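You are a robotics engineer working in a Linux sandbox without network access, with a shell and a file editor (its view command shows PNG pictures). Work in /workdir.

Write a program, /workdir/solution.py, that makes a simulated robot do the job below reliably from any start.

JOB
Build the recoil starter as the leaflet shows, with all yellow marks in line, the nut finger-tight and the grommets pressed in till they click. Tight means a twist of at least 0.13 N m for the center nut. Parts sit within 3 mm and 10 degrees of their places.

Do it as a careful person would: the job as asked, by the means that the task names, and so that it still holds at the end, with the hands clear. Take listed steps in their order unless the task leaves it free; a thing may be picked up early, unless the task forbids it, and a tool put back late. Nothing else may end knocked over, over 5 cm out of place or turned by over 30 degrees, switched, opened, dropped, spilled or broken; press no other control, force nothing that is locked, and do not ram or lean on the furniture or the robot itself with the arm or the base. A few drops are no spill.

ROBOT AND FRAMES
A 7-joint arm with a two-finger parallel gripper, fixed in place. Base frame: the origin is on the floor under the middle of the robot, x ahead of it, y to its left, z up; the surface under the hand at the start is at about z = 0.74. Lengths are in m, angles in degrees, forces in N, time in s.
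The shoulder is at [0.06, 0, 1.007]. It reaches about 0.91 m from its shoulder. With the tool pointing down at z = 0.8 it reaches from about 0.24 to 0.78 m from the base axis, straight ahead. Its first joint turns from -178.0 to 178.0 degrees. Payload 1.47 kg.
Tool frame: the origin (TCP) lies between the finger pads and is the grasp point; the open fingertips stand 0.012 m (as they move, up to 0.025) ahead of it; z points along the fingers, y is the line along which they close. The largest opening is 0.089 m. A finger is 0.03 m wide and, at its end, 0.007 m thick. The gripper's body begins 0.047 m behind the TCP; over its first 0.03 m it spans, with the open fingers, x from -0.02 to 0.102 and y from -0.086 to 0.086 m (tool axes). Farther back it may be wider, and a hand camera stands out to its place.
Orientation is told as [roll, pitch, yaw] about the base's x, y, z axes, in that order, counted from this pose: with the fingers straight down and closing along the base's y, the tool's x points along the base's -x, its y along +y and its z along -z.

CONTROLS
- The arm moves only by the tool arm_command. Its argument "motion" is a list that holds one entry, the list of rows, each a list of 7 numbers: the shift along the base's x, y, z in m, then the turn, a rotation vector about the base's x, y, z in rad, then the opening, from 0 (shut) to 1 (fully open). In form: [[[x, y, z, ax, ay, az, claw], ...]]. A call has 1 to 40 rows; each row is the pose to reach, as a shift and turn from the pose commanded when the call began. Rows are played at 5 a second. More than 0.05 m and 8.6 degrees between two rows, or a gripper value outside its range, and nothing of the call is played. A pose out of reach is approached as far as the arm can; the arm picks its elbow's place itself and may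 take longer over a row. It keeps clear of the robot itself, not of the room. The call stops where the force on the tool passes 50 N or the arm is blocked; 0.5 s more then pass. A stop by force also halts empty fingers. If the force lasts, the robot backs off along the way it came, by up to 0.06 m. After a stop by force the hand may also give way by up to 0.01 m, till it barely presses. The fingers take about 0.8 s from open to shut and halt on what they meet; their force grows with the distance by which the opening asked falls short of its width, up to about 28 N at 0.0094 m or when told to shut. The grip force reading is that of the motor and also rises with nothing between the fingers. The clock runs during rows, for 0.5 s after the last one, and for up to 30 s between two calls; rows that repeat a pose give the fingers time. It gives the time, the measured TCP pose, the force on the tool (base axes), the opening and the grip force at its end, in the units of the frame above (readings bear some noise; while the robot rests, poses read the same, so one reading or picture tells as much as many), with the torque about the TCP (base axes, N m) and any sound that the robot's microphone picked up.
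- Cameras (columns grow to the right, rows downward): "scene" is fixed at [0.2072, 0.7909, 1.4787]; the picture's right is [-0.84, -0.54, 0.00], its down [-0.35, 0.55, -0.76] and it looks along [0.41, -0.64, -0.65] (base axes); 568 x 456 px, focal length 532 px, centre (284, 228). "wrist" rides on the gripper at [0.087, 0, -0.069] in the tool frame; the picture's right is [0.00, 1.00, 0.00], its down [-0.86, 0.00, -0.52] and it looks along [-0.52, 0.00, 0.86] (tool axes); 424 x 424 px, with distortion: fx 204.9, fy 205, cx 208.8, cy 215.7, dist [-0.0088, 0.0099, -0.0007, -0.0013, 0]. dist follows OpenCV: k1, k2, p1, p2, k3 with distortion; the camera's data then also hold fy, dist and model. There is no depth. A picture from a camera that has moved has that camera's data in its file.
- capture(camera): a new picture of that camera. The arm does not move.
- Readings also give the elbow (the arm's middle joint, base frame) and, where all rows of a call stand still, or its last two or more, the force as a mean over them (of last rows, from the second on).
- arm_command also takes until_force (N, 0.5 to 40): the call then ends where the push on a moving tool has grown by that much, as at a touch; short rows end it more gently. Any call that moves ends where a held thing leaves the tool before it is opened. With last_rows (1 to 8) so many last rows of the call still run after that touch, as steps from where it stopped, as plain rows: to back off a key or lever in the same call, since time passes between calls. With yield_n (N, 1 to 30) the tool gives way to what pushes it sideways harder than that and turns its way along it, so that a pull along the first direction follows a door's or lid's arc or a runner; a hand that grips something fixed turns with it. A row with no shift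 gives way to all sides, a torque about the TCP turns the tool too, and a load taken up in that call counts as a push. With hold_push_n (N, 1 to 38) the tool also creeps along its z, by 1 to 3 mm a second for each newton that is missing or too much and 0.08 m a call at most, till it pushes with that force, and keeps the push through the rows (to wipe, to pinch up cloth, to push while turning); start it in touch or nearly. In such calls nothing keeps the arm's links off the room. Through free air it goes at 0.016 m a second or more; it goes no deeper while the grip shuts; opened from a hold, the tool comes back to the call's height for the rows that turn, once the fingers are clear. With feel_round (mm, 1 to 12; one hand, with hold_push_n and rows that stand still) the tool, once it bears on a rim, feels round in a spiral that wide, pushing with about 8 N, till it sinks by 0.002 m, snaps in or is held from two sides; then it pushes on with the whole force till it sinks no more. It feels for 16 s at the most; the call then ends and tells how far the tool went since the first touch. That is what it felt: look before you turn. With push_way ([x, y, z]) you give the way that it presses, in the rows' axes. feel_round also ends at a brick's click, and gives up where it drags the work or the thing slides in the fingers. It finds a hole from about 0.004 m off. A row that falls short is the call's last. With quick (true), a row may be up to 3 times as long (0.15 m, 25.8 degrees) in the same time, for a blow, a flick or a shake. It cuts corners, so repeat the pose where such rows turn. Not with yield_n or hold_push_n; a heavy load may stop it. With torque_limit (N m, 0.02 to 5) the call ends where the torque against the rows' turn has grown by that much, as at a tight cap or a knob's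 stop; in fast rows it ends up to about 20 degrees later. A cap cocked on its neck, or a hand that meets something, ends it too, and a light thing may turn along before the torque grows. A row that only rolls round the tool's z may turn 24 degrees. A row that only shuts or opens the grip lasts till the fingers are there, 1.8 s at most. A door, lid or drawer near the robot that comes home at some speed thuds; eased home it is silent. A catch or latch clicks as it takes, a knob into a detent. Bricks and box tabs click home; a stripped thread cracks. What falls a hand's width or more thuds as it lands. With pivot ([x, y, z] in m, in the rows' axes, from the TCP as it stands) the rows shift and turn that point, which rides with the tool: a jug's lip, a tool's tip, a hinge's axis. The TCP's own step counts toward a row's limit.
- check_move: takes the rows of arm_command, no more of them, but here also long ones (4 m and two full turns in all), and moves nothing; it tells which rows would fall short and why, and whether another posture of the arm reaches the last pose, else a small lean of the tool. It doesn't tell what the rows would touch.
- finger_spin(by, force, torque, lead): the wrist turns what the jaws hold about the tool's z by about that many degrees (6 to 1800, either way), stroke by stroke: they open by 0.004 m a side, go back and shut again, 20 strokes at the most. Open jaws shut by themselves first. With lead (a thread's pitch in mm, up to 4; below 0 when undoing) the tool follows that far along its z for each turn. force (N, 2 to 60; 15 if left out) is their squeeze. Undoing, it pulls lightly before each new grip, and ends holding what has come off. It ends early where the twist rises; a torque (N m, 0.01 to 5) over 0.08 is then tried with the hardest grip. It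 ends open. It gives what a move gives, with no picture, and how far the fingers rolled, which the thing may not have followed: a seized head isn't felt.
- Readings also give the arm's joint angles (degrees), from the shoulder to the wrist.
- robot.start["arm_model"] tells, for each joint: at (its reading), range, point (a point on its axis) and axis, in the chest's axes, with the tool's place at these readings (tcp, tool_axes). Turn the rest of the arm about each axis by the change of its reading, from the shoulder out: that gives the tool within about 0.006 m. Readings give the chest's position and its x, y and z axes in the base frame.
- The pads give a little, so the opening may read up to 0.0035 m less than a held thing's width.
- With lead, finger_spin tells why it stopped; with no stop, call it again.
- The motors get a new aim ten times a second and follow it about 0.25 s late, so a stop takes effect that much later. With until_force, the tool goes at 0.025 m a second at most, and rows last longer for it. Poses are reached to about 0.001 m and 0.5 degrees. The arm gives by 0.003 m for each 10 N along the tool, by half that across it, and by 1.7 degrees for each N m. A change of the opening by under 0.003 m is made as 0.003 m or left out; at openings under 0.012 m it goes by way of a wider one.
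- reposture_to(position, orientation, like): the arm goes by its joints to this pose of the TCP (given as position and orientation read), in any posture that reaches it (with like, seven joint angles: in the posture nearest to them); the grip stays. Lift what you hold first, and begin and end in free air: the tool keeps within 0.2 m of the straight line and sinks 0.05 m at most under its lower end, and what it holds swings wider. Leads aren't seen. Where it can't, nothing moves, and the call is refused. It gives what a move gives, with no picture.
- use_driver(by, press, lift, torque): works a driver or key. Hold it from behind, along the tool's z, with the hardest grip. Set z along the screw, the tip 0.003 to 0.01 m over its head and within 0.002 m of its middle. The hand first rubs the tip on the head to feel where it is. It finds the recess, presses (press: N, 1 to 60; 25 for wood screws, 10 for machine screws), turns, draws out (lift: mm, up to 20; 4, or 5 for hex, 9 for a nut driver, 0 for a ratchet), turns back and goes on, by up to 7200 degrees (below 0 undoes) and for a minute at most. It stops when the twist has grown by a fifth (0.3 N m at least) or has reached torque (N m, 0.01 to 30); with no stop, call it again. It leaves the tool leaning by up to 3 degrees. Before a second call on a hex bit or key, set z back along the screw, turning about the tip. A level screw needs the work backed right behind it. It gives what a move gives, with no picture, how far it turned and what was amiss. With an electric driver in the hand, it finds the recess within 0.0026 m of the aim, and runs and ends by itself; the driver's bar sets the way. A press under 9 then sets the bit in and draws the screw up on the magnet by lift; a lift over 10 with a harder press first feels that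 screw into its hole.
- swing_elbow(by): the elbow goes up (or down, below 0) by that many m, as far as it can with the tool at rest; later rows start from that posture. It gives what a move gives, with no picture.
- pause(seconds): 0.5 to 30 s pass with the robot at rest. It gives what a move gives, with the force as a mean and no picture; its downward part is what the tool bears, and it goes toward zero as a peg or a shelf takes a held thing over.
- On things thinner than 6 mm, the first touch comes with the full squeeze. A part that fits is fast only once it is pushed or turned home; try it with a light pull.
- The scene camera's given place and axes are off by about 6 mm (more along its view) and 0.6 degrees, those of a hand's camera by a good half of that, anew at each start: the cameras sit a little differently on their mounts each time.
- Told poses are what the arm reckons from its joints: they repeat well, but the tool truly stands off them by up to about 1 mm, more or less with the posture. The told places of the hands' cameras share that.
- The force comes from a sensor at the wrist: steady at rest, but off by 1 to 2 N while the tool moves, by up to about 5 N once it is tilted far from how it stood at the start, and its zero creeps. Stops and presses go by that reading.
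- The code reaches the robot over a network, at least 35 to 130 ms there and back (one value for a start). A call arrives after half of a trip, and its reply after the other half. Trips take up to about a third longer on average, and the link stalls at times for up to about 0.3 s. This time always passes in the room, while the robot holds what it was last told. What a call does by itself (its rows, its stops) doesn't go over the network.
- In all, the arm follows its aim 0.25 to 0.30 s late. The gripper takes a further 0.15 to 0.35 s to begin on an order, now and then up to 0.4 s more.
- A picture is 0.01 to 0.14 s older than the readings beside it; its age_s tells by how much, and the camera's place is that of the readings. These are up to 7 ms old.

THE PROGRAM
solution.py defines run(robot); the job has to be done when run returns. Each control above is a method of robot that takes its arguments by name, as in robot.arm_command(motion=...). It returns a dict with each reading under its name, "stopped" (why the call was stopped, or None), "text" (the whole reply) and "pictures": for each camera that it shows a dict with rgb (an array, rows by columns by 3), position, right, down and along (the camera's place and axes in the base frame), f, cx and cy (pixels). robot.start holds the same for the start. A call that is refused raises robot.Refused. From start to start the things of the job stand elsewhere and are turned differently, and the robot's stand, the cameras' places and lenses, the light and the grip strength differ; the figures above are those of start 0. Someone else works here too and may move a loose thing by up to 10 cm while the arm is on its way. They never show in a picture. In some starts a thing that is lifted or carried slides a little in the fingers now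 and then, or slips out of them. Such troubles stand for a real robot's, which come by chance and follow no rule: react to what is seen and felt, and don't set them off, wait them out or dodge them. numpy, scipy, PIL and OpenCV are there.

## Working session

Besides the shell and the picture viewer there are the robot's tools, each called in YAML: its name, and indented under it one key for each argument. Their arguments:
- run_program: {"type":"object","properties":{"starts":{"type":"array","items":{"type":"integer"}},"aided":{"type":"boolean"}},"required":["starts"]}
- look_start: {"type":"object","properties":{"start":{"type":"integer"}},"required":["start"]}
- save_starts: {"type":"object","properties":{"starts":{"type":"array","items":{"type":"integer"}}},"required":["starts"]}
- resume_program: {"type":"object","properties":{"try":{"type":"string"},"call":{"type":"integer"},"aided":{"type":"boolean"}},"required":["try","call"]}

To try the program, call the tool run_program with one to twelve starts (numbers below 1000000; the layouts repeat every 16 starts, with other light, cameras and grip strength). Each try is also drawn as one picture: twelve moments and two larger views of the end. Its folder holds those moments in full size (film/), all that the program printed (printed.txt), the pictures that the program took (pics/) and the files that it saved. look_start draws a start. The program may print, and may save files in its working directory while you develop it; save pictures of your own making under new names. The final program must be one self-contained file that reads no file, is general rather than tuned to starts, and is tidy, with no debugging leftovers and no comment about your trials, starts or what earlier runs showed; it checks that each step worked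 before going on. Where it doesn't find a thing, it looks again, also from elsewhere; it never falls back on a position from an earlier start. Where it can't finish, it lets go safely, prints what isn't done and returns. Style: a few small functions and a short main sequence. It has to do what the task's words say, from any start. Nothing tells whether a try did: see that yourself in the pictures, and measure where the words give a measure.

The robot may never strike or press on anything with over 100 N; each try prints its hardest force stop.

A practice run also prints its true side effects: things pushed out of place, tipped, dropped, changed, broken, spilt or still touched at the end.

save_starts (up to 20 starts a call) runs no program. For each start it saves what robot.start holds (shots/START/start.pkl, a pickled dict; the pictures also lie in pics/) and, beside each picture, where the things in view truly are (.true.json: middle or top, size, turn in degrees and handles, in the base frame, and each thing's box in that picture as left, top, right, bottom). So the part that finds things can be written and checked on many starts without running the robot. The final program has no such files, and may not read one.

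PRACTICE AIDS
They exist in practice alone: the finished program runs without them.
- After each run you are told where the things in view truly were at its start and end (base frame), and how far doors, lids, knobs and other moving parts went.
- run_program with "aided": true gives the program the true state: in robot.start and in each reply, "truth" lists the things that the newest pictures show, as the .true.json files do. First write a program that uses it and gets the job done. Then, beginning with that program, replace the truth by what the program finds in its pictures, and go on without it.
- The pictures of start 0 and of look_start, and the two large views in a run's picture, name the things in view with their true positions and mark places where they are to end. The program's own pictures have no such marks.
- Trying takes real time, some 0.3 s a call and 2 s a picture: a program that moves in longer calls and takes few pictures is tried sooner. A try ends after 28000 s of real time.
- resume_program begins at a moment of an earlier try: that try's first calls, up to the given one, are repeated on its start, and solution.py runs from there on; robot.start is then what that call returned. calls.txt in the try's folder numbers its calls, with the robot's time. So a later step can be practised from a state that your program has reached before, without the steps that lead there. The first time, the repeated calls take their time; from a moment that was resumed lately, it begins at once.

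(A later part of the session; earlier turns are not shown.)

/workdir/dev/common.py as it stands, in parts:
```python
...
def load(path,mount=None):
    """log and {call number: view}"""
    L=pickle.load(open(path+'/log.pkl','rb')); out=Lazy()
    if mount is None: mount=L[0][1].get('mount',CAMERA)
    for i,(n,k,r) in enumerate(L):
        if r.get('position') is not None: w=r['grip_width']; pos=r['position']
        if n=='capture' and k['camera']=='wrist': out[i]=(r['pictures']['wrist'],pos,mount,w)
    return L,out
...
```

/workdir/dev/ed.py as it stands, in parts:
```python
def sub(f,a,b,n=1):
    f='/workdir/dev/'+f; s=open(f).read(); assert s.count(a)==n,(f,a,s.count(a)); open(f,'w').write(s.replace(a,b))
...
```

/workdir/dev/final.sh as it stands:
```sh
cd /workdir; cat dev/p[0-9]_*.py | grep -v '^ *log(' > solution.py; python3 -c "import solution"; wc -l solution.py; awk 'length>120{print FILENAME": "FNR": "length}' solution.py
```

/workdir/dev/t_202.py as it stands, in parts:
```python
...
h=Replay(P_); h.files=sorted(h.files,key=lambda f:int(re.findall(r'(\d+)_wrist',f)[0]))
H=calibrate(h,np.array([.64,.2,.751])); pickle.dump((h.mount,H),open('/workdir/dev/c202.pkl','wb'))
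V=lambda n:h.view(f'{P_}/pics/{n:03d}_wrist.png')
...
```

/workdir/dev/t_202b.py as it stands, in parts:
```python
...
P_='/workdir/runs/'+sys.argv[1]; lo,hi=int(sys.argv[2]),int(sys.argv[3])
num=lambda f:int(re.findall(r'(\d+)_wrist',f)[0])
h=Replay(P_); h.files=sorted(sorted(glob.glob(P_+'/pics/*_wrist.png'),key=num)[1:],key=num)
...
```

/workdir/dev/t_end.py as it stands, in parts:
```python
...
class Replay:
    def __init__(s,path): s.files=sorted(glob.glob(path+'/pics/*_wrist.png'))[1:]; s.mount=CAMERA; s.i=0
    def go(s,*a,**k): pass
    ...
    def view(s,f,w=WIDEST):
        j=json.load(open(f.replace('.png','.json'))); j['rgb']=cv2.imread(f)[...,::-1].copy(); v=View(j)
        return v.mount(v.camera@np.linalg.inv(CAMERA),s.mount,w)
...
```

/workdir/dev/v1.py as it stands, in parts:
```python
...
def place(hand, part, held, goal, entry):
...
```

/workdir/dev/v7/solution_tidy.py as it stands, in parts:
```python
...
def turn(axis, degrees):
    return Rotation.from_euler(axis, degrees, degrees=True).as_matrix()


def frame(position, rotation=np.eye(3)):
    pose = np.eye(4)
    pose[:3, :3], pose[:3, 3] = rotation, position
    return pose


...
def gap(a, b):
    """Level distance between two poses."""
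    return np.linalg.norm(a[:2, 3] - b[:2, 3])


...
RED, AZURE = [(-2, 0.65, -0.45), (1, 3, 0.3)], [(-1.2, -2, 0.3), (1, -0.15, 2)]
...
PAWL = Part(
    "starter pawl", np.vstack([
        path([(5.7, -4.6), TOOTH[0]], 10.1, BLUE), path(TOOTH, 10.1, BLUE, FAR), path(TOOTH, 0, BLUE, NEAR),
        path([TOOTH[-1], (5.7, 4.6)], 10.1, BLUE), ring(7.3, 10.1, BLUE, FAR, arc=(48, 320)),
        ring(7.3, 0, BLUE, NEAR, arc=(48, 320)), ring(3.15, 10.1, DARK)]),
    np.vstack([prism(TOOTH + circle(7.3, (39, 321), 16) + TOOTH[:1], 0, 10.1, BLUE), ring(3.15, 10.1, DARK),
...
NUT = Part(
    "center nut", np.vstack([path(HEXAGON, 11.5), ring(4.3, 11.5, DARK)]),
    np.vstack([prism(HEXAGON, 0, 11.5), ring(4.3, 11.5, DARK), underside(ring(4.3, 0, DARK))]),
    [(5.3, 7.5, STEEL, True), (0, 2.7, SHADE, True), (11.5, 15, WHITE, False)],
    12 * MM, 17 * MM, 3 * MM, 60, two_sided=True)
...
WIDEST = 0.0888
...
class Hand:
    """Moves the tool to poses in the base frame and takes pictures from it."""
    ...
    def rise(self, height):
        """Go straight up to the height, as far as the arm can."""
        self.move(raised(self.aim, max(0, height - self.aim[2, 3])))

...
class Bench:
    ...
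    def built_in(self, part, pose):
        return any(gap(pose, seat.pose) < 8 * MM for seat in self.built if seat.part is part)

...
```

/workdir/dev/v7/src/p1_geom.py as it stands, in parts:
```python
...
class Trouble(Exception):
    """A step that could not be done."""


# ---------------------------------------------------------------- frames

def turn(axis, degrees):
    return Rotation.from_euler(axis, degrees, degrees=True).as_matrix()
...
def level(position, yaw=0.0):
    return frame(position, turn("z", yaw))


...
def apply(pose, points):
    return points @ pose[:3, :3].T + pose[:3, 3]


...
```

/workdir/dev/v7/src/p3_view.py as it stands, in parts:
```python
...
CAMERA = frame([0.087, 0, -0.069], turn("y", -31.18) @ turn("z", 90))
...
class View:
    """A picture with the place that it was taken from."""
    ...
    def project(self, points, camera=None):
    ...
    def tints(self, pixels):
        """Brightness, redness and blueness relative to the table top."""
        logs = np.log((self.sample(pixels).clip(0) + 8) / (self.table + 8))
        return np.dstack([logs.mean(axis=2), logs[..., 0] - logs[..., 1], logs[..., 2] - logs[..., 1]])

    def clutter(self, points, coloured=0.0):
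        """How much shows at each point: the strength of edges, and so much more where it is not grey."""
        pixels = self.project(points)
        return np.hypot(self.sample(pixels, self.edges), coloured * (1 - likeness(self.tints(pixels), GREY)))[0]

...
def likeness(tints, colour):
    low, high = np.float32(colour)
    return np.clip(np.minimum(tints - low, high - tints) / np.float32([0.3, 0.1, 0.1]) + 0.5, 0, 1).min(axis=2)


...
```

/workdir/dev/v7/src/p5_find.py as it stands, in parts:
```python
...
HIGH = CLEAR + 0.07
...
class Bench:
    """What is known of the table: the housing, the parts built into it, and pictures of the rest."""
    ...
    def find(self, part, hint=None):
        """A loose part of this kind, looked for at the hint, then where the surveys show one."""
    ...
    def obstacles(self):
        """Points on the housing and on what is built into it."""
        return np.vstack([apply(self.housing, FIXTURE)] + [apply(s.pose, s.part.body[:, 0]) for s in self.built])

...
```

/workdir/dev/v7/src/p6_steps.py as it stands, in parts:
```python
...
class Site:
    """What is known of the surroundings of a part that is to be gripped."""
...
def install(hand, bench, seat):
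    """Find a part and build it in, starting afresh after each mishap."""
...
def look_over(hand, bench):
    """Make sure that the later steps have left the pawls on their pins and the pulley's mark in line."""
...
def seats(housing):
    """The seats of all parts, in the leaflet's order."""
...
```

```bash
cd /workdir && cmp solution.py dev/v7/solution_tidy.py && echo unchanged && diff -rq dev/v7/src dev | grep -v "^Only"; grep -n "AZURE\|^class Trouble\|no loose" dev/p[0-9]_*.py; sed -n '/def find_stray/,/def obstacles/p' dev/p5_find.py; sed -n '/^def install/,/^def turn_pulley/p' dev/p6_steps.py; sed -n '/^def look_over/,/^# ---/p' dev/p6_steps.py; cat runs/032_start202/pics/193_wrist.json
```

```text
unchanged
dev/p1_geom.py:15:class Trouble(Exception):
dev/p2_shapes.py:81:RED, AZURE = [(-2, 0.65, -0.45), (1, 3, 0.3)], [(-1.2, -2, 0.3), (1, -0.15, 2)]
dev/p2_shapes.py:138:    [(4, 6.5, AZURE, True), (0, 2, SHADE, True)], 10.1 * MM, 14.6 * MM, 4.5 * MM, 360)
dev/p5_find.py:253:        raise Trouble(f"no loose {part.name} was found")
dev/p6_steps.py:430:        log('  blue', [np.round(likeness(view.tints(view.project(apply(seat.pose, tooth))), AZURE), 2).tolist() for seat in pawls])
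dev/p6_steps.py:431:        if any(likeness(view.tints(view.project(apply(seat.pose, tooth))), AZURE).max() < 0.3 for seat in pawls):
    def find_stray(self, part, hint):
        """A part in any attitude, but none of its untouched fellows. Gives its pose and a picture, or None."""
        fellows = [pose for view in self.before for _, pose in self.loose(part, view, 0.3)
                   if hint is None or gap(pose, hint) > 8 * MM]
        best, found = 0.45, None
        for place in self.leads(part, hint):
            pose, share, view = examine(self.hand, part, place)
            self.straighten()
            untouched = tilt_of(pose) < 15 and any(gap(pose, fellow) < 8 * MM for fellow in fellows)
            log('  stray', ps(pose), round(share, 2), 'untouched' if untouched else '')
            if share > best and not untouched and not self.built_in(part, pose):
                best, found = share, (pose, view)
            if best >= SURE:
                break
        return found

    def obstacles(self):
def install(hand, bench, seat):
    """Find a part and build it in, starting afresh after each mishap."""
    part, site = seat.part, Site(bench.obstacles(), [])
    bench.begin(part)
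    hand.latched = False
    for again in range(10):
        log('==', part.name, hand.reply['time_s'], np.round(hand.reply['joint angles']).astype(int).tolist())
        try:
            if again and seat.carrier:
                review(hand, seat)
            seat.seen, site.above = again and recover(hand, bench, seat, site) or bench.find(part, seat.seen)
            if part is NUT or not in_place(seat) or part is GROMMET and not hand.latched:
                build_in(hand, seat, site)
            bench.built.append(seat)
            return
        except Trouble as trouble:
            log('!!', trouble, ps(hand.pose), hand.width, hand.reply.get('heard'))
            print(f"{part.name}: {trouble}")
    raise Trouble(f"the {part.name} could not be fitted")


def turn_pulley(hand, pose, by):
def look_over(hand, bench):
    """Make sure that the later steps have left the pawls on their pins and the pulley's mark in line."""
    pawls = [seat for seat in bench.built if seat.carrier]
    pulley, tooth = pawls[0].carrier, np.array([(20, -1, 10), (25, -2, 10)]) * MM
    for _ in range(5):
        view = review(hand, pulley)
        log('  blue', [np.round(likeness(view.tints(view.project(apply(seat.pose, tooth))), AZURE), 2).tolist() for seat in pawls])
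        if any(likeness(view.tints(view.project(apply(seat.pose, tooth))), AZURE).max() < 0.3 for seat in pawls):
            raise Trouble("a starter pawl has come off its pin")
        error = wrap(yaw_of(pulley.seen) - yaw_of(pulley.place))
        if abs(error) < 0.8 or all(gap(seat.pose, seat.place) < 1.5 * MM for seat in pawls):
            return
        turn_pulley(hand, pulley.seen, -error - np.sign(error))
    raise Trouble("the yellow marks could not be brought in line")


# ---------------------------------------------------------------- the job
{"position": [0.6635, 0.2374, 0.9753], "right": [0.3697, -0.9291, 0.0015], "down": [-0.9291, -0.3697, 0.0017], "along": [-0.0011, -0.002, -1.0], "f": 204.9, "cx": 208.8, "cy": 215.7, "fy": 205.0, "dist": [-0.0088, 0.0099, -0.0007, -0.0013, 0], "model": "radial", "age_s": 0.068}
```

```bash
cd /workdir && python3 - <<'E'
exec(open('dev/ed.py').read())
sub('p1_geom.py','''    """A step that could not be done."""
''','''    """A step that could not be done."""


class Missing(Trouble):
    """A part that a search of the whole table did not find."""
''')
sub('p3_view.py','    def clutter(self','''    def shows(self, colour, points):
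        """Whether the picture has this colour at any of the points."""
        return likeness(self.tints(self.project(points)), colour).max() >= 0.3

    def clutter(self''')
sub('p5_find.py','raise Trouble(f"no loose','raise Missing(f"no loose')
sub('p5_find.py','best, found = 0.45, None','best, found = 0.0, None')
sub('p5_find.py','''            if share > best and not untouched''','''            blue = part is PAWL and view.shows(AZURE, apply(pose, part.middle))    # its shaded sides show few edges
            if share > max(best, 0.25 if blue else 0.45) and not untouched''')
sub('p6_steps.py','''        if any(likeness(view.tints(view.project(apply(seat.pose, tooth))), AZURE).max() < 0.3 for seat in pawls):''','''        if not all(view.shows(AZURE, apply(seat.pose, tooth)) for seat in pawls):''')
sub('p6_steps.py','part, site = seat.part, Site(bench.obstacles(), [])','part, site, searches = seat.part, Site(bench.obstacles(), []), 0')
sub('p6_steps.py','''            print(f"{part.name}: {trouble}")
''','''            print(f"{part.name}: {trouble}")
            searches += isinstance(trouble, Missing)
            if searches == 3:
                raise
''')
import glob,re,pickle,base64,json
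num=lambda f:int(re.findall(r'(\d+)_wrist',f)[0])
P='runs/032_start202'
pics=sorted(map(num,glob.glob(P+'/pics/*_wrist.png')))[1:]
caps=[int(l.split()[0]) for l in open(P+'/calls.txt') if 'capture' in l]
print({p:c for p,c in zip(pics,caps) if 180<p<200})
mount,H=pickle.load(open('dev/c202.pkl','rb'))
B=[(json.load(open(f'{P}/pics/{n}_wrist.json')),open(f'{P}/pics/{n}_wrist.png','rb').read()) for n in (102,104,106,108)]
blob=base64.b64encode(pickle.dumps((mount.tolist(),H.tolist(),B))).decode()
open('dev/h202.py','w').write(f'''
_BLOB = "{blob}"
def run(robot):
    import base64, pickle
    mount, H, B = pickle.loads(base64.b64decode(_BLOB))
    hand = Hand(robot); hand.mount = np.array(mount); H = np.array(H)
    bench = Bench.__new__(Bench); bench.hand, bench.housing, bench.views, bench.visited = hand, H, [], []
    S = seats(H); S[1].seen = S[1].place; bench.built = S[:4]; bench.before = []
    for j, png in B:
        v = View({{**j, "rgb": cv2.imdecode(np.frombuffer(png, np.uint8), 1)[..., ::-1].copy()}})
        bench.before.append(v.mount(v.camera @ np.linalg.inv(CAMERA), hand.mount, WIDEST))
    seat = S[4]; seat.seen = level([0.608, -0.129, 0.74], -92)
    first = [True]; find = bench.find
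    def once(*a):
        if first: first.pop(); raise Trouble("resumed after the slip")
        return find(*a)
    bench.find, bench.begin = once, lambda part: None
    install(hand, bench, seat)
    look_over(hand, bench)
    hand.rise(HIGH)
''')
E
sh dev/mk.sh dev/h202.py
cat > /tmp/t.py <<'E'
exec(open('/workdir/dev/t_end.py').read().split("if __name__")[0])
h=Replay('/workdir/runs/032_start202'); h.mount,H=pickle.load(open('/workdir/dev/c202.pkl','rb')); v=h.view('/workdir/runs/032_start202/pics/241_wrist.png')
print(v.shows(AZURE,np.array([.571,-.132,.758])),v.shows(AZURE,np.array([.6,-.132,.758])),v.shows(AZURE,np.array([[.571,-.132,.758],[.6,-.132,.758]])))
E
python3 /tmp/t.py
```

```text
{181: 152, 186: 156, 193: 163, 196: 165, 198: 167}
1433 solution.py
True False True
```

resume_program:
  try: "032_start202"
  call: 162

```text
start 202: the program ran to its end; ended at 2245 s after 455 calls; force stops 0; side effects: none; picture: runs/033_start202/film.png
truly, at the start (base frame, m): spring cassette middle [0.72, 0.022, 0.75], turned -87.0 degrees; rope pulley middle [0.787, 0.414, 0.752], turned -113.0 degrees; starter pawl middle [0.618, 0.06, 0.745], turned -93.0 degrees; starter pawl middle [0.621, -0.007, 0.745], turned -110.0 degrees; starter pawl middle [0.608, -0.14, 0.745], turned -92.0 degrees; friction spring middle [0.555, 0.5, 0.752], turned -90.0 degrees; pawl retainer middle [0.74, -0.092, 0.745], turned -93.0 degrees; copper washer middle [0.557, 0.445, 0.757], turned -90.0 degrees; center nut middle [0.552, 0.404, 0.754], turned -95.0 degrees; mounting grommet middle [0.535, 0.005, 0.755], turned -90.0 degrees; mounting grommet middle [0.535, -0.045, 0.755], turned -90.0 degrees; mounting grommet middle [0.535, -0.095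, 0.755], turned -90.0 degrees
truly, at the end (base frame, m): spring cassette middle [0.635, 0.2, 0.761], turned -90.0 degrees; rope pulley middle [0.641, 0.2, 0.775], turned -91.0 degrees; starter pawl middle [0.672, 0.168, 0.782], turned -60.0 degrees; starter pawl middle [0.597, 0.19, 0.782], turned 179.0 degrees; starter pawl middle [0.654, 0.244, 0.782], turned 59.0 degrees; friction spring middle [0.555, 0.5, 0.752], turned -90.0 degrees; pawl retainer middle [0.74, -0.092, 0.745], turned -93.0 degrees; copper washer middle [0.557, 0.445, 0.757], turned -90.0 degrees; center nut middle [0.552, 0.404, 0.754], turned -95.0 degrees; mounting grommet middle [0.535, 0.005, 0.755], turned -90.0 degrees; mounting grommet middle [0.535, -0.045, 0.755], turned -90.0 degrees; mounting grommet middle [0.535, -0.095, 0.755], turned -90.0 degrees; leaflet middle [0.913, 0.094, 0.873], turned -87.0 degrees
starter pawl: resumed after the slip
starter pawl: the starter pawl was missed
starter pawl: the starter pawl is not where it was seen
starter pawl: the arm stopped in row 9: the held thing left the tool; the commanded pose is now the measured one
```

```bash
cd /workdir && sh dev/final.sh; cut -c1-200 runs/033_start202/notes.txt | grep -v "sides\|mess" | head -150
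```

```text
1354 solution.py
0 == starter pawl 257.0 [22, 19, 0, 123, 0, 7, -1]
0 !! resumed after the slip [627.1 223.3 871.3 y21.7 t149.0] 0.0888 None
0 == starter pawl 257.0 [22, 19, 0, 123, 0, 7, -1]
2   pulley (-0.3 0.3 0.0 0.0 0.0 -0.6)
10   changes [(0.72, [673, 166, 781]), (0.7, [620, -8, 745]), (0.7, [619, 59, 745]), (0.67, [610, -140, 745]), (0.64, [577, -133, 745]), (0.64, [601, 187, 775]), (0.45, [614, 31, 799]), (0.32, [685, 1
18   stray [571.9 -126.6 747.1 y-35.1 t90.2] 0.39 
26   stray [587.2 -18.8 733.9 y-178.4 t97.6] 0.03 
34   stray [594.4 84.7 743.5 y-4.3 t58.3] 0.17 
45   stray [573.3 -126.2 747.1 y-96.0 t92.5] 0.37 
53   stray [596.8 199.7 776.3 y-91.0 t5.4] 0.47 
61   stray [577.7 5.8 827.0 y176.5 t65.2] 0.14 
69   stray [666.3 153.4 722.3 y33.5 t78.3] 0.19 
77   stray [661.9 163.1 777.0 y28.6 t6.3] 0.5 
77   right [568.9 -133.0 769.0 y-30.0 t180.0] 7 -27.6
82   grip [568.9 -133.0 769.0 y-30.0 t180.0] w 0.0104 of 0.0066 (-0.4 -0.2 0.3 0.1 0.0 -0.0)
84 !! the starter pawl was missed [569.2 -133.3 798.9 y-30.0 t179.9] 0.0152 None
84 == starter pawl 637.5 [8, 26, -24, 114, 16, 42, 4]
86   pulley (-0.3 0.6 0.0 0.0 0.0 -0.6)
94   changes [(0.71, [619, 59, 745]), (0.71, [673, 166, 781]), (0.7, [622, -8, 745]), (0.68, [610, -140, 745]), (0.64, [601, 187, 775]), (0.63, [575, -134, 745]), (0.46, [616, 32, 799]), (0.32, [665, 
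102   stray [570.9 -128.8 746.5 y-41.8 t90.6] 0.42 
110   stray [609.8 94.7 749.3 y-1.5 t93.7] 0.24 
118   stray [593.2 -15.5 736.2 y-152.5 t54.7] 0.01 
129   stray [570.9 -128.9 746.9 y-26.9 t89.9] 0.38 
137   stray [596.2 200.0 775.4 y-89.3 t7.3] 0.46 
145   stray [570.9 -128.4 746.9 y-40.6 t90.6] 0.42 
153   stray [578.2 6.3 826.9 y176.9 t68.9] 0.16 
161   stray [659.4 167.7 783.6 y27.6 t102.6] 0.37 
161   right [566.3 -146.3 766.2 y-100.0 t180.0] 18 -3.7
167   grip [566.3 -146.3 766.2 y-100.0 t180.0] w 0.0141 of 0.0177 (-0.3 -0.4 -0.1 -0.0 -0.0 0.1)
167   right -> [520.8 -215.7 769.5 y-25.0 t117.0] part [529.4 -217.8 744.0 y151.8 t33.7]
170   right at (0.2 0.4 1.8 0.0 -0.0 0.1) 0.0141 [16, 60, -41, 145, -3, -76, 39]  the force on the tool changed by
183   changes [(0.72, [673, 165, 781]), (0.72, [610, -141, 745]), (0.71, [619, 59, 745]), (0.71, [622, -9, 745]), (0.65, [601, 186, 775]), (0.64, [521, -217, 745]), (0.46, [616, 32, 799]), (0.34, [602
191   stray [527.9 -219.4 739.9 y159.4 t0.2] 0.67 
194   tri [528.0 -219.4 738.6 y159.8 t0.0] 0.49 lean [527.6 -218.7 737.8 y159.9 t4.9] 0.5
196 !! the starter pawl is not where it was seen [527.4 -219.3 829.9 y-20.5 t180.0] 0.0216 None
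196 == starter pawl 1116.4 [-6, 20, -20, 116, 10, 45, -11]
198   pulley (-0.3 0.4 0.0 0.0 0.0 -0.5)
206   changes [(0.72, [610, -140, 745]), (0.72, [673, 166, 781]), (0.71, [619, 59, 745]), (0.7, [622, -8, 745]), (0.65, [601, 187, 775]), (0.64, [446, -158, 745]), (0.46, [616, 32, 799]), (0.4, [463, 
214   stray [500.5 -246.5 731.2 y126.9 t26.6] 0.0 
222   stray [565.2 -118.0 751.4 y-147.7 t53.8] 0.09 
230   stray [607.1 89.0 738.5 y-6.6 t20.3] 0.15 
241   stray [602.1 0.6 731.9 y167.3 t48.5] 0.0 
249   stray [596.6 199.7 776.3 y-91.9 t7.6] 0.49 
260   stray [456.7 -162.9 739.6 y160.9 t2.7] 0.72 
263   tri [457.1 -162.8 740.4 y160.9 t0.0] 0.8 lean [457.1 -162.4 740.1 y161.1 t1.8] 0.79
263   mirror 0.66 0.53
266   grip [457.1 -162.8 770.1 y-19.1 t180.0] w 0.0141 of 0.0146 (-0.5 0.3 0.3 -0.1 0.1 0.1)
269 !! lost [535.8 -92.5 857.2 y-21.8 t179.8] 0.0016 None
272 !! the arm stopped in row 9: the held thing left the tool; the commanded pose is now the measured one [535.2 -92.5 887.5 y-21.8 t179.7] 0.0227 None
272 == starter pawl 1432.1 [1, 8, -12, 121, 2, 51, 9]
274   pulley (-0.2 0.3 0.0 0.0 0.0 -0.5)
282   changes [(0.81, [472, -130, 745]), (0.72, [673, 166, 781]), (0.72, [610, -142, 745]), (0.7, [620, -10, 745]), (0.7, [619, 58, 745]), (0.64, [601, 187, 775]), (0.45, [614, 31, 799]), (0.44, [496,
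290   stray [476.7 -137.8 744.7 y109.9 t72.6] 0.43 
301   stray [469.7 -117.8 747.1 y-67.3 t86.7] 0.53 
309   stray [596.1 -129.5 754.8 y-178.4 t84.8] 0.02 
317   stray [593.0 -3.9 747.9 y179.8 t73.5] 0.03 
325   stray [610.8 72.6 756.5 y48.0 t54.2] 0.09 
333   stray [596.2 200.0 775.4 y-89.3 t7.1] 0.46 
341   stray [577.7 6.0 826.6 y176.6 t64.6] 0.14 
349   stray [469.5 -118.0 746.6 y-67.3 t93.3] 0.59 
349   right [456.5 -135.0 764.5 y-160.0 t180.0] 37 2.3
355   grip [456.5 -135.0 764.5 y-160.0 t180.0] w 0.0355 of 0.0370 (-0.3 -0.1 0.5 -0.0 -0.0 0.0)
355   right -> [512.8 -211.0 769.2 y-25.0 t117.0] part [515.3 -224.8 744.6 y67.0 t30.4]
358   right at (0.5 0.1 0.1 -0.0 -0.1 0.0) 0.0355 [20, 64, -45, 146, -2, -78, 44]  the force on the tool changed by
371   changes [(0.73, [673, 166, 781]), (0.71, [610, -140, 745]), (0.71, [622, -8, 745]), (0.7, [619, 59, 745]), (0.66, [521, -217, 745]), (0.64, [601, 187, 775]), (0.45, [614, 32, 799]), (0.33, [691,
379   stray [513.8 -221.9 740.3 y62.1 t3.2] 0.61 
387   stray [599.2 -143.2 750.9 y159.3 t48.2] 0.01 
395   stray [587.5 0.2 732.1 y-162.5 t38.5] 0.02 
403   stray [606.6 94.1 748.6 y-1.5 t101.2] 0.23 
411   stray [596.3 200.0 775.5 y-89.4 t6.6] 0.48 
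419   stray [577.6 6.3 826.9 y176.5 t65.9] 0.14 
427   stray [661.8 161.5 777.0 y29.3 t2.6] 0.48 
435   stray [662.4 163.1 776.5 y28.5 t4.8] 0.49 
438   tri [514.0 -222.4 739.7 y62.7 t0.0] 0.81 lean [514.0 -222.0 739.9 y63.1 t2.5] 0.86
438   mirror 0.73 0.63
441   grip [514.0 -222.4 769.4 y62.7 t180.0] w 0.0141 of 0.0146 (-0.1 -0.4 0.1 -0.1 -0.0 -0.2)
445   hand 0.0141 (0.0 0.0 0.8 -0.0 -0.0 1.2) 0.82
447   down (-0.4 0.4 2.2 0.0 -0.1 0.2) 0.0141 [-0.6, -0.2, -0.7] None
452   pulley (-0.1 1.2 0.0 0.0 0.0 -0.6)
452   check (0.1 -0.6 -0.5 0.0 0.0 -0.1) 0.69
454   pulley (0.2 1.3 0.0 0.0 0.0 -0.7)
454   blue [[[1.0, 1.0]], [[1.0, 1.0]], [[1.0, 1.0]]]
```

```bash
cd /workdir && python3 - <<'E'
exec(open('dev/ed.py').read())
sub('p5_find.py','''            blue = part is PAWL and view.shows(AZURE, apply(pose, part.middle))    # its shaded sides show few edges
            if share > max(best, 0.25 if blue else 0.45) and not untouched and not self.built_in(part, pose):''','''            if share > best and not untouched and self.credible(part, pose, share, view):''')
sub('p5_find.py','    def find_stray(self','''    def credible(self, part, pose, share, view):
        """Whether a fit shows a loose part. A pawl's shaded sides show few edges, so its blue counts as well."""
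        middle = frame(part.middle)
        apart = all(gap(pose @ middle, seat.pose @ middle) > part.radius for seat in self.built if seat.part is part)
        blue = part is PAWL and apart and view.shows(AZURE, apply(pose, part.middle))
        return share > (0.25 if blue else 0.45) and not self.built_in(part, pose)

    def find_stray(self''')
E
sh dev/final.sh; diff dev/v7/solution_tidy.py solution.py
cat > /tmp/t.py <<'E'
exec(open('/workdir/dev/t_end.py').read().split("if __name__")[0])
h=Replay('/workdir/runs/032_start202'); h.mount,H=pickle.load(open('/workdir/dev/c202.pkl','rb'))
V=lambda n:h.view(f'/workdir/runs/032_start202/pics/{n}_wrist.png')
b=Bench.__new__(Bench); S=seats(H); S[1].seen=S[1].place; b.built=S[:4]
stand=frame([.5735,-.1271,.7471],turn('z',-35)@turn('y',-80))
print('standing',b.credible(PAWL,level([.571,-.132,.753])@frame(-PAWL.middle*[1,1,0]),.4,V(241)),'bare',b.credible(PAWL,level([.62,-.1,.74]),.4,V(241)),
      'on built',b.credible(PAWL,S[2].place@level([.022,0,0],180),.4,V(232)),'nut',b.credible(NUT,level([.6,-.1,.74]),.5,V(241)),b.credible(NUT,level([.6,-.1,.74]),.4,V(241)))
E
python3 /tmp/t.py; grep -n "open(\|pickle\|log(" solution.py; mkdir -p dev/v8/src; cp solution.py dev/v8/solution_tidy.py; cp dev/p[0-9]_*.py dev/v8/src/
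```

```text
1360 solution.py
18a19,22
> class Missing(Trouble):
>     """A part that a search of the whole table did not find."""
> 
> 
319a324,327
>     def shows(self, colour, points):
>         """Whether the picture has this colour at any of the points."""
>         return likeness(self.tints(self.project(points)), colour).max() >= 0.3
> 
854c862
<         raise Trouble(f"no loose {part.name} was found")
---
>         raise Missing(f"no loose {part.name} was found")
863a872,878
>     def credible(self, part, pose, share, view):
>         """Whether a fit shows a loose part. A pawl's shaded sides show few edges, so its blue counts as well."""
>         middle = frame(part.middle)
>         apart = all(gap(pose @ middle, seat.pose @ middle) > part.radius for seat in self.built if seat.part is part)
>         blue = part is PAWL and apart and view.shows(AZURE, apply(pose, part.middle))
>         return share > (0.25 if blue else 0.45) and not self.built_in(part, pose)
> 
868c883
<         best, found = 0.45, None
---
>         best, found = 0.0, None
873c888
<             if share > best and not untouched and not self.built_in(part, pose):
---
>             if share > best and not untouched and self.credible(part, pose, share, view):
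1269c1284
<     part, site = seat.part, Site(bench.obstacles(), [])
---
>     part, site, searches = seat.part, Site(bench.obstacles(), []), 0
1282a1298,1300
>             searches += isinstance(trouble, Missing)
>             if searches == 3:
>                 raise
1305c1323
<         if any(likeness(view.tints(view.project(apply(seat.pose, tooth))), AZURE).max() < 0.3 for seat in pawls):
---
>         if not all(view.shows(AZURE, apply(seat.pose, tooth)) for seat in pawls):
standing True bare False on built False nut True False
276:        grey = cv2.GaussianBlur(np.log(self.image.mean(axis=2) + 8), (0, 0), 0.8)
321:        logs = np.log((self.sample(pixels).clip(0) + 8) / (self.table + 8))
```

run_program:
  starts: [210,212,214,215,216,218,219,221,223,224]

```text
start 210: the program ran to its end; ended at 775 s after 369 calls; force stops 0; side effects: none; picture: runs/034_start210/film.png
truly, at the start (base frame, m): spring cassette middle [0.718, 0.029, 0.75], turned -86.0 degrees; rope pulley middle [0.678, 0.448, 0.752], turned -89.0 degrees; starter pawl middle [0.609, -0.01, 0.745], turned -81.0 degrees; starter pawl middle [0.611, -0.055, 0.745], turned -105.0 degrees; starter pawl middle [0.615, -0.147, 0.745], turned -112.0 degrees; friction spring middle [0.555, 0.5, 0.752], turned -90.0 degrees; pawl retainer middle [0.725, -0.103, 0.745], turned -100.0 degrees; copper washer middle [0.555, 0.445, 0.757], turned -90.0 degrees; center nut middle [0.555, 0.39, 0.754], turned -90.0 degrees; mounting grommet middle [0.535, 0.005, 0.755], turned -90.0 degrees; mounting grommet middle [0.535, -0.045, 0.755], turned -90.0 degrees; mounting grommet middle [0.535, -0.095, 0.755], turned -90.0 degrees
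truly, at the end (base frame, m): rope pulley middle [0.641, 0.2, 0.775], turned -91.0 degrees; starter pawl middle [0.672, 0.167, 0.782], turned -60.0 degrees; starter pawl middle [0.597, 0.19, 0.782], turned -180.0 degrees; starter pawl middle [0.653, 0.243, 0.782], turned 61.0 degrees; pawl retainer middle [0.641, 0.2, 0.795], turned -53.0 degrees; copper washer middle [0.64, 0.2, 0.801], turned -70.0 degrees; center nut middle [0.64, 0.2, 0.808], turned -89.0 degrees; mounting grommet middle [0.594, 0.279, 0.777], turned -71.0 degrees; mounting grommet middle [0.732, 0.2, 0.777], turned -68.0 degrees; mounting grommet middle [0.594, 0.12, 0.777], turned -65.0 degrees; leaflet middle [0.947, 0.082, 0.873], turned -102.0 degrees
The recoil starter is built.

start 212: the program ran to its end; ended at 792 s after 383 calls; force stops 0; side effects: none; picture: runs/034_start212/film.png
truly, at the start (base frame, m): spring cassette middle [0.744, 0.033, 0.75], turned -90.0 degrees; rope pulley middle [0.687, 0.413, 0.752], turned -95.0 degrees; starter pawl middle [0.659, 0.06, 0.745], turned -111.0 degrees; starter pawl middle [0.664, -0.03, 0.745], turned -108.0 degrees; starter pawl middle [0.617, -0.088, 0.745], turned -98.0 degrees; friction spring middle [0.555, 0.5, 0.752], turned -90.0 degrees; pawl retainer middle [0.743, -0.125, 0.745], turned -90.0 degrees; copper washer middle [0.555, 0.445, 0.757], turned -90.0 degrees; center nut middle [0.56, 0.404, 0.754], turned -91.0 degrees; mounting grommet middle [0.535, 0.005, 0.755], turned -90.0 degrees; mounting grommet middle [0.535, -0.045, 0.755], turned -90.0 degrees; mounting grommet middle [0.535, -0.095, 0.755], turned -90.0 degrees
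truly, at the end (base frame, m): rope pulley middle [0.641, 0.2, 0.775], turned -90.0 degrees; starter pawl middle [0.653, 0.243, 0.782], turned 61.0 degrees; starter pawl middle [0.597, 0.188, 0.782], turned -179.0 degrees; starter pawl middle [0.673, 0.167, 0.782], turned -60.0 degrees; pawl retainer middle [0.641, 0.199, 0.795], turned -61.0 degrees; copper washer middle [0.64, 0.199, 0.801], turned -65.0 degrees; center nut middle [0.64, 0.2, 0.808], turned -28.0 degrees; mounting grommet middle [0.594, 0.279, 0.777], turned -76.0 degrees; mounting grommet middle [0.732, 0.2, 0.777], turned -68.0 degrees; mounting grommet middle [0.594, 0.12, 0.777], turned -65.0 degrees; leaflet middle [0.932, 0.171, 0.873], turned -99.0 degrees
center nut: the center nut did not come tight
The recoil starter is built.

start 214: the program ran to its end; ended at 747 s after 359 calls; force stops 0; side effects: none; picture: runs/034_start214/film.png
truly, at the start (base frame, m): spring cassette middle [0.766, 0.026, 0.75], turned -123.0 degrees; rope pulley middle [0.698, 0.418, 0.752], turned -82.0 degrees; starter pawl middle [0.689, -0.013, 0.745], turned -56.0 degrees; starter pawl middle [0.633, 0.032, 0.745], turned -83.0 degrees; starter pawl middle [0.666, -0.058, 0.745], turned -106.0 degrees; friction spring middle [0.555, 0.5, 0.752], turned -90.0 degrees; pawl retainer middle [0.802, -0.084, 0.745], turned -100.0 degrees; copper washer middle [0.555, 0.445, 0.757], turned -90.0 degrees; center nut middle [0.551, 0.407, 0.754], turned -86.0 degrees; mounting grommet middle [0.535, 0.005, 0.755], turned -90.0 degrees; mounting grommet middle [0.535, -0.045, 0.755], turned -90.0 degrees; mounting grommet middle [0.535, -0.095, 0.755], turned -90.0 degrees
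truly, at the end (base frame, m): rope pulley middle [0.641, 0.2, 0.775], turned -90.0 degrees; starter pawl middle [0.597, 0.189, 0.782], turned -179.0 degrees; starter pawl middle [0.653, 0.243, 0.782], turned 61.0 degrees; starter pawl middle [0.673, 0.167, 0.782], turned -61.0 degrees; pawl retainer middle [0.641, 0.2, 0.795], turned -86.0 degrees; copper washer middle [0.64, 0.201, 0.801], turned -46.0 degrees; center nut middle [0.64, 0.2, 0.808], turned 153.0 degrees; mounting grommet middle [0.594, 0.12, 0.777], turned -85.0 degrees; mounting grommet middle [0.732, 0.2, 0.777], turned -62.0 degrees; mounting grommet middle [0.594, 0.28, 0.777], turned -50.0 degrees; leaflet middle [0.911, 0.311, 0.873], turned -93.0 degrees
The recoil starter is built.

start 215: the program ran to its end; ended at 725 s after 357 calls; force stops 0; side effects: none; picture: runs/034_start215/film.png
truly, at the start (base frame, m): spring cassette middle [0.751, 0.039, 0.75], turned -77.0 degrees; rope pulley middle [0.692, 0.415, 0.752], turned -64.0 degrees; starter pawl middle [0.568, 0.059, 0.745], turned -101.0 degrees; starter pawl middle [0.624, 0.004, 0.745], turned -91.0 degrees; starter pawl middle [0.591, -0.097, 0.745], turned -88.0 degrees; friction spring middle [0.555, 0.5, 0.752], turned -90.0 degrees; pawl retainer middle [0.785, -0.111, 0.745], turned -94.0 degrees; copper washer middle [0.555, 0.445, 0.757], turned -90.0 degrees; center nut middle [0.551, 0.409, 0.754], turned -94.0 degrees; mounting grommet middle [0.535, 0.005, 0.755], turned -90.0 degrees; mounting grommet middle [0.535, -0.045, 0.755], turned -90.0 degrees; mounting grommet middle [0.535, -0.095, 0.755], turned -90.0 degrees
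truly, at the end (base frame, m): rope pulley middle [0.64, 0.2, 0.775], turned -90.0 degrees; starter pawl middle [0.652, 0.243, 0.782], turned 59.0 degrees; starter pawl middle [0.597, 0.189, 0.782], turned -180.0 degrees; starter pawl middle [0.672, 0.167, 0.782], turned -60.0 degrees; pawl retainer middle [0.64, 0.199, 0.795], turned -87.0 degrees; copper washer middle [0.64, 0.2, 0.801], turned -71.0 degrees; center nut middle [0.64, 0.2, 0.808], turned 156.0 degrees; mounting grommet middle [0.732, 0.2, 0.777], turned -86.0 degrees; mounting grommet middle [0.594, 0.279, 0.777], turned -54.0 degrees; mounting grommet middle [0.594, 0.12, 0.777], turned -65.0 degrees; leaflet middle [0.939, 0.22, 0.873], turned -90.0 degrees
The recoil starter is built.

start 216: the program ran to its end; ended at 758 s after 359 calls; force stops 0; side effects: none; picture: runs/034_start216/film.png
truly, at the start (base frame, m): spring cassette middle [0.735, 0.049, 0.75], turned -82.0 degrees; rope pulley middle [0.681, 0.435, 0.752], turned -104.0 degrees; starter pawl middle [0.63, 0.038, 0.745], turned -113.0 degrees; starter pawl middle [0.597, -0.047, 0.745], turned -95.0 degrees; starter pawl middle [0.676, -0.112, 0.745], turned -61.0 degrees; friction spring middle [0.555, 0.5, 0.752], turned -90.0 degrees; pawl retainer middle [0.78, -0.062, 0.745], turned -123.0 degrees; copper washer middle [0.554, 0.447, 0.757], turned -88.0 degrees; center nut middle [0.558, 0.407, 0.754], turned -96.0 degrees; mounting grommet middle [0.535, 0.005, 0.755], turned -90.0 degrees; mounting grommet middle [0.535, -0.045, 0.755], turned -90.0 degrees; mounting grommet middle [0.535, -0.095, 0.755], turned -90.0 degrees
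truly, at the end (base frame, m): rope pulley middle [0.64, 0.2, 0.775], turned -91.0 degrees; starter pawl middle [0.653, 0.244, 0.782], turned 60.0 degrees; starter pawl middle [0.597, 0.19, 0.782], turned 179.0 degrees; starter pawl middle [0.671, 0.168, 0.782], turned -60.0 degrees; pawl retainer middle [0.641, 0.2, 0.795], turned -100.0 degrees; copper washer middle [0.64, 0.2, 0.801], turned -66.0 degrees; center nut middle [0.64, 0.2, 0.808], turned 153.0 degrees; mounting grommet middle [0.732, 0.2, 0.777], turned -86.0 degrees; mounting grommet middle [0.594, 0.12, 0.777], turned -69.0 degrees; mounting grommet middle [0.594, 0.279, 0.777], turned -50.0 degrees; leaflet middle [0.914, 0.25, 0.873], turned -87.0 degrees
The recoil starter is built.

start 218: the program ran to its end; ended at 746 s after 359 calls; force stops 0; side effects: none; picture: runs/034_start218/film.png
truly, at the start (base frame, m): spring cassette middle [0.72, 0.022, 0.75], turned -87.0 degrees; rope pulley middle [0.787, 0.414, 0.752], turned -113.0 degrees; starter pawl middle [0.618, 0.06, 0.745], turned -93.0 degrees; starter pawl middle [0.621, -0.007, 0.745], turned -110.0 degrees; starter pawl middle [0.608, -0.14, 0.745], turned -92.0 degrees; friction spring middle [0.555, 0.5, 0.752], turned -90.0 degrees; pawl retainer middle [0.74, -0.092, 0.745], turned -93.0 degrees; copper washer middle [0.557, 0.445, 0.757], turned -90.0 degrees; center nut middle [0.552, 0.404, 0.754], turned -95.0 degrees; mounting grommet middle [0.535, 0.005, 0.755], turned -90.0 degrees; mounting grommet middle [0.535, -0.045, 0.755], turned -90.0 degrees; mounting grommet middle [0.535, -0.095, 0.755], turned -90.0 degrees
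truly, at the end (base frame, m): rope pulley middle [0.64, 0.2, 0.775], turned -91.0 degrees; starter pawl middle [0.672, 0.168, 0.782], turned -60.0 degrees; starter pawl middle [0.597, 0.19, 0.782], turned -179.0 degrees; starter pawl middle [0.653, 0.244, 0.782], turned 61.0 degrees; pawl retainer middle [0.641, 0.2, 0.795], turned -115.0 degrees; copper washer middle [0.64, 0.199, 0.801], turned -71.0 degrees; center nut middle [0.64, 0.2, 0.808], turned 153.0 degrees; mounting grommet middle [0.594, 0.12, 0.777], turned -90.0 degrees; mounting grommet middle [0.594, 0.279, 0.777], turned -53.0 degrees; mounting grommet middle [0.732, 0.2, 0.777], turned -60.0 degrees; leaflet middle [0.913, 0.094, 0.873], turned -87.0 degrees
The recoil starter is built.

start 219: the program ran to its end; ended at 738 s after 364 calls; force stops 0; side effects: none; picture: runs/034_start219/film.png
truly, at the start (base frame, m): spring cassette middle [0.714, 0.031, 0.75], turned -89.0 degrees; rope pulley middle [0.679, 0.415, 0.752], turned -97.0 degrees; starter pawl middle [0.59, 0.05, 0.745], turned -107.0 degrees; starter pawl middle [0.618, -0.021, 0.745], turned -70.0 degrees; starter pawl middle [0.603, -0.098, 0.745], turned -63.0 degrees; friction spring middle [0.555, 0.5, 0.752], turned -90.0 degrees; pawl retainer middle [0.718, -0.075, 0.745], turned -75.0 degrees; copper washer middle [0.555, 0.445, 0.757], turned -90.0 degrees; center nut middle [0.555, 0.39, 0.754], turned -90.0 degrees; mounting grommet middle [0.535, 0.005, 0.755], turned -90.0 degrees; mounting grommet middle [0.535, -0.045, 0.755], turned -90.0 degrees; mounting grommet middle [0.535, -0.095, 0.755], turned -90.0 degrees
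truly, at the end (base frame, m): rope pulley middle [0.64, 0.2, 0.775], turned -90.0 degrees; starter pawl middle [0.653, 0.244, 0.782], turned 60.0 degrees; starter pawl middle [0.597, 0.189, 0.782], turned -179.0 degrees; starter pawl middle [0.672, 0.168, 0.782], turned -59.0 degrees; pawl retainer middle [0.641, 0.2, 0.795], turned 18.0 degrees; copper washer middle [0.64, 0.2, 0.801], turned -69.0 degrees; center nut middle [0.64, 0.2, 0.808], turned 156.0 degrees; mounting grommet middle [0.594, 0.12, 0.777], turned -91.0 degrees; mounting grommet middle [0.594, 0.279, 0.777], turned -54.0 degrees; mounting grommet middle [0.732, 0.2, 0.777], turned -60.0 degrees; leaflet middle [0.917, 0.106, 0.873], turned -82.0 degrees
The recoil starter is built.

start 221: the program ran to its end; ended at 748 s after 361 calls; force stops 0; side effects: none; picture: runs/034_start221/film.png
truly, at the start (base frame, m): spring cassette middle [0.717, 0.013, 0.75], turned -57.0 degrees; rope pulley middle [0.703, 0.439, 0.752], turned -73.0 degrees; starter pawl middle [0.594, 0.061, 0.745], turned -89.0 degrees; starter pawl middle [0.631, -0.029, 0.745], turned -117.0 degrees; starter pawl middle [0.595, -0.143, 0.745], turned -74.0 degrees; friction spring middle [0.555, 0.5, 0.752], turned -90.0 degrees; pawl retainer middle [0.725, -0.099, 0.745], turned -78.0 degrees; copper washer middle [0.559, 0.443, 0.757], turned -94.0 degrees; center nut middle [0.555, 0.39, 0.754], turned -90.0 degrees; mounting grommet middle [0.535, 0.005, 0.755], turned -90.0 degrees; mounting grommet middle [0.535, -0.045, 0.755], turned -90.0 degrees; mounting grommet middle [0.535, -0.095, 0.755], turned -90.0 degrees
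truly, at the end (base frame, m): rope pulley middle [0.641, 0.2, 0.775], turned -90.0 degrees; starter pawl middle [0.652, 0.243, 0.782], turned 61.0 degrees; starter pawl middle [0.597, 0.188, 0.782], turned -179.0 degrees; starter pawl middle [0.672, 0.168, 0.782], turned -59.0 degrees; pawl retainer middle [0.641, 0.2, 0.795], turned 10.0 degrees; copper washer middle [0.64, 0.2, 0.801], turned -76.0 degrees; center nut middle [0.64, 0.2, 0.808], turned -86.0 degrees; mounting grommet middle [0.732, 0.2, 0.777], turned -86.0 degrees; mounting grommet middle [0.594, 0.12, 0.777], turned -69.0 degrees; mounting grommet middle [0.594, 0.279, 0.777], turned -50.0 degrees; leaflet middle [0.909, 0.101, 0.873], turned -88.0 degrees
The recoil starter is built.

start 223: the program ran to its end; ended at 811 s after 397 calls; force stops 0; side effects: none; picture: runs/034_start223/film.png
truly, at the start (base frame, m): spring cassette middle [0.712, 0.003, 0.75], turned -79.0 degrees; rope pulley middle [0.698, 0.415, 0.752], turned -112.0 degrees; starter pawl middle [0.524, 0.068, 0.745], turned -96.0 degrees; starter pawl middle [0.639, 0.031, 0.745], turned -110.0 degrees; starter pawl middle [0.655, -0.055, 0.745], turned -85.0 degrees; friction spring middle [0.555, 0.5, 0.752], turned -90.0 degrees; pawl retainer middle [0.717, -0.14, 0.745], turned -87.0 degrees; copper washer middle [0.558, 0.458, 0.753], turned -94.0 degrees; center nut middle [0.555, 0.39, 0.754], turned -90.0 degrees; mounting grommet middle [0.535, 0.005, 0.755], turned -90.0 degrees; mounting grommet middle [0.535, -0.045, 0.755], turned -90.0 degrees; mounting grommet middle [0.535, -0.095, 0.755], turned -90.0 degrees
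truly, at the end (base frame, m): rope pulley middle [0.641, 0.2, 0.775], turned -90.0 degrees; starter pawl middle [0.653, 0.244, 0.782], turned 61.0 degrees; starter pawl middle [0.672, 0.168, 0.782], turned -59.0 degrees; starter pawl middle [0.597, 0.189, 0.782], turned -180.0 degrees; pawl retainer middle [0.641, 0.2, 0.795], turned -15.0 degrees; copper washer middle [0.641, 0.2, 0.801], turned -173.0 degrees; center nut middle [0.64, 0.2, 0.808], turned -88.0 degrees; mounting grommet middle [0.594, 0.279, 0.777], turned -76.0 degrees; mounting grommet middle [0.732, 0.2, 0.777], turned -64.0 degrees; mounting grommet middle [0.594, 0.12, 0.777], turned -86.0 degrees; leaflet middle [0.934, 0.197, 0.873], turned -86.0 degrees
mounting grommet: the arm stopped in row 10: the held thing left the tool; the commanded pose is now the measured one
The recoil starter is built.

start 224: the program ran to its end; ended at 758 s after 360 calls; force stops 0; side effects: none; picture: runs/034_start224/film.png
truly, at the start (base frame, m): spring cassette middle [0.74, 0.005, 0.75], turned -104.0 degrees; rope pulley middle [0.721, 0.455, 0.752], turned -55.0 degrees; starter pawl middle [0.539, 0.072, 0.745], turned -95.0 degrees; starter pawl middle [0.609, 0.044, 0.745], turned -89.0 degrees; starter pawl middle [0.648, -0.002, 0.745], turned -78.0 degrees; friction spring middle [0.557, 0.5, 0.752], turned -97.0 degrees; pawl retainer middle [0.826, -0.108, 0.745], turned -121.0 degrees; copper washer middle [0.555, 0.445, 0.757], turned -90.0 degrees; center nut middle [0.555, 0.39, 0.754], turned -90.0 degrees; mounting grommet middle [0.535, 0.005, 0.755], turned -90.0 degrees; mounting grommet middle [0.535, -0.045, 0.755], turned -90.0 degrees; mounting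 grommet middle [0.535, -0.095, 0.755], turned -90.0 degrees
truly, at the end (base frame, m): rope pulley middle [0.64, 0.199, 0.775], turned -91.0 degrees; starter pawl middle [0.653, 0.243, 0.782], turned 59.0 degrees; starter pawl middle [0.672, 0.167, 0.782], turned -60.0 degrees; starter pawl middle [0.597, 0.188, 0.782], turned 179.0 degrees; pawl retainer middle [0.641, 0.199, 0.795], turned -84.0 degrees; copper washer middle [0.641, 0.199, 0.801], turned -74.0 degrees; center nut middle [0.64, 0.2, 0.808], turned -86.0 degrees; mounting grommet middle [0.594, 0.279, 0.777], turned -76.0 degrees; mounting grommet middle [0.594, 0.12, 0.777], turned -68.0 degrees; mounting grommet middle [0.732, 0.2, 0.777], turned -60.0 degrees; leaflet middle [0.947, 0.232, 0.873], turned -89.0 degrees
The recoil starter is built.
```

```bash
cd /workdir && cmp solution.py runs/034_start224/solution.py && echo "final file = the one that ran"; timeout 500 python3 dev/t_end.py '034_*'; grep -n "finger_spin" runs/034_start212/calls.txt runs/034_start210/calls.txt | cut -d: -f1,3 | paste - - -; grep -n "#" solution.py | grep -iv "# ----" | grep -i "start \|trial\|run \|earlier\|debug"
```

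```text
final file = the one that ran
034_start210 [641.4 199.0 751.2 y180.0 t0.0] pulley (0.9 0.5 0.0 -0.6) 0.44 pawl mm 2.3(0.8) 0.9(0.8) 0.8(0.8)
034_start212 [639.2 199.3 750.7 y179.9 t0.0] pulley (0.9 0.2 0.0 0.5) 0.39 pawl mm 1.9(1.0) 0.8(1.0) 1.0(1.0)
034_start214 [639.3 200.9 750.8 y180.0 t0.0] pulley (0.4 -0.1 0.0 -0.0) 0.46 pawl mm 1.6(0.9) 0.7(1.0) 0.8(1.0)
034_start215 [641.6 198.9 751.4 y179.9 t0.0] pulley (0.1 0.6 0.0 -0.3) 0.48 pawl mm 1.5(0.9) 0.9(1.0) 0.3(1.0)
034_start216 [640.3 198.0 750.7 y179.9 t0.0] pulley (0.3 0.5 0.0 -1.0) 0.49 pawl mm 1.9(1.0) 1.1(1.0) 1.0(0.9)
034_start218 [640.5 200.1 750.7 y179.9 t0.0] pulley (0.0 0.0 0.0 -0.8) 0.46 pawl mm 1.3(1.0) 1.0(1.0) 0.6(1.0)
034_start219 [639.2 200.3 750.3 y-180.0 t0.0] pulley (0.5 0.4 0.0 0.1) 0.49 pawl mm 1.4(1.0) 1.2(1.0) 0.2(0.9)
034_start221 [641.4 199.4 750.9 y180.0 t0.0] pulley (0.6 -0.1 0.0 0.5) 0.46 pawl mm 1.9(0.9) 0.8(0.9) 1.0(0.9)
034_start223 [639.7 199.7 750.8 y180.0 t0.0] pulley (0.3 0.1 0.0 -0.2) 0.47 pawl mm 1.2(1.0) 0.8(0.9) 0.2(1.0)
034_start224 [640.8 199.7 750.3 y179.9 t0.0] pulley (0.0 -0.4 0.0 -0.8) 0.45 pawl mm 0.9(0.9) 0.7(1.0) 1.3(1.0)
runs/034_start212/calls.txt:267 460.8 s finger_spin	runs/034_start212/calls.txt:293 575.8 s finger_spin	runs/034_start212/calls.txt:294 652.0 s finger_spin
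runs/034_start210/calls.txt:276 524.5 s finger_spin	runs/034_start210/calls.txt:277 584.1 s finger_spin	runs/034_start210/calls.txt:278 616.5 s finger_spin
```

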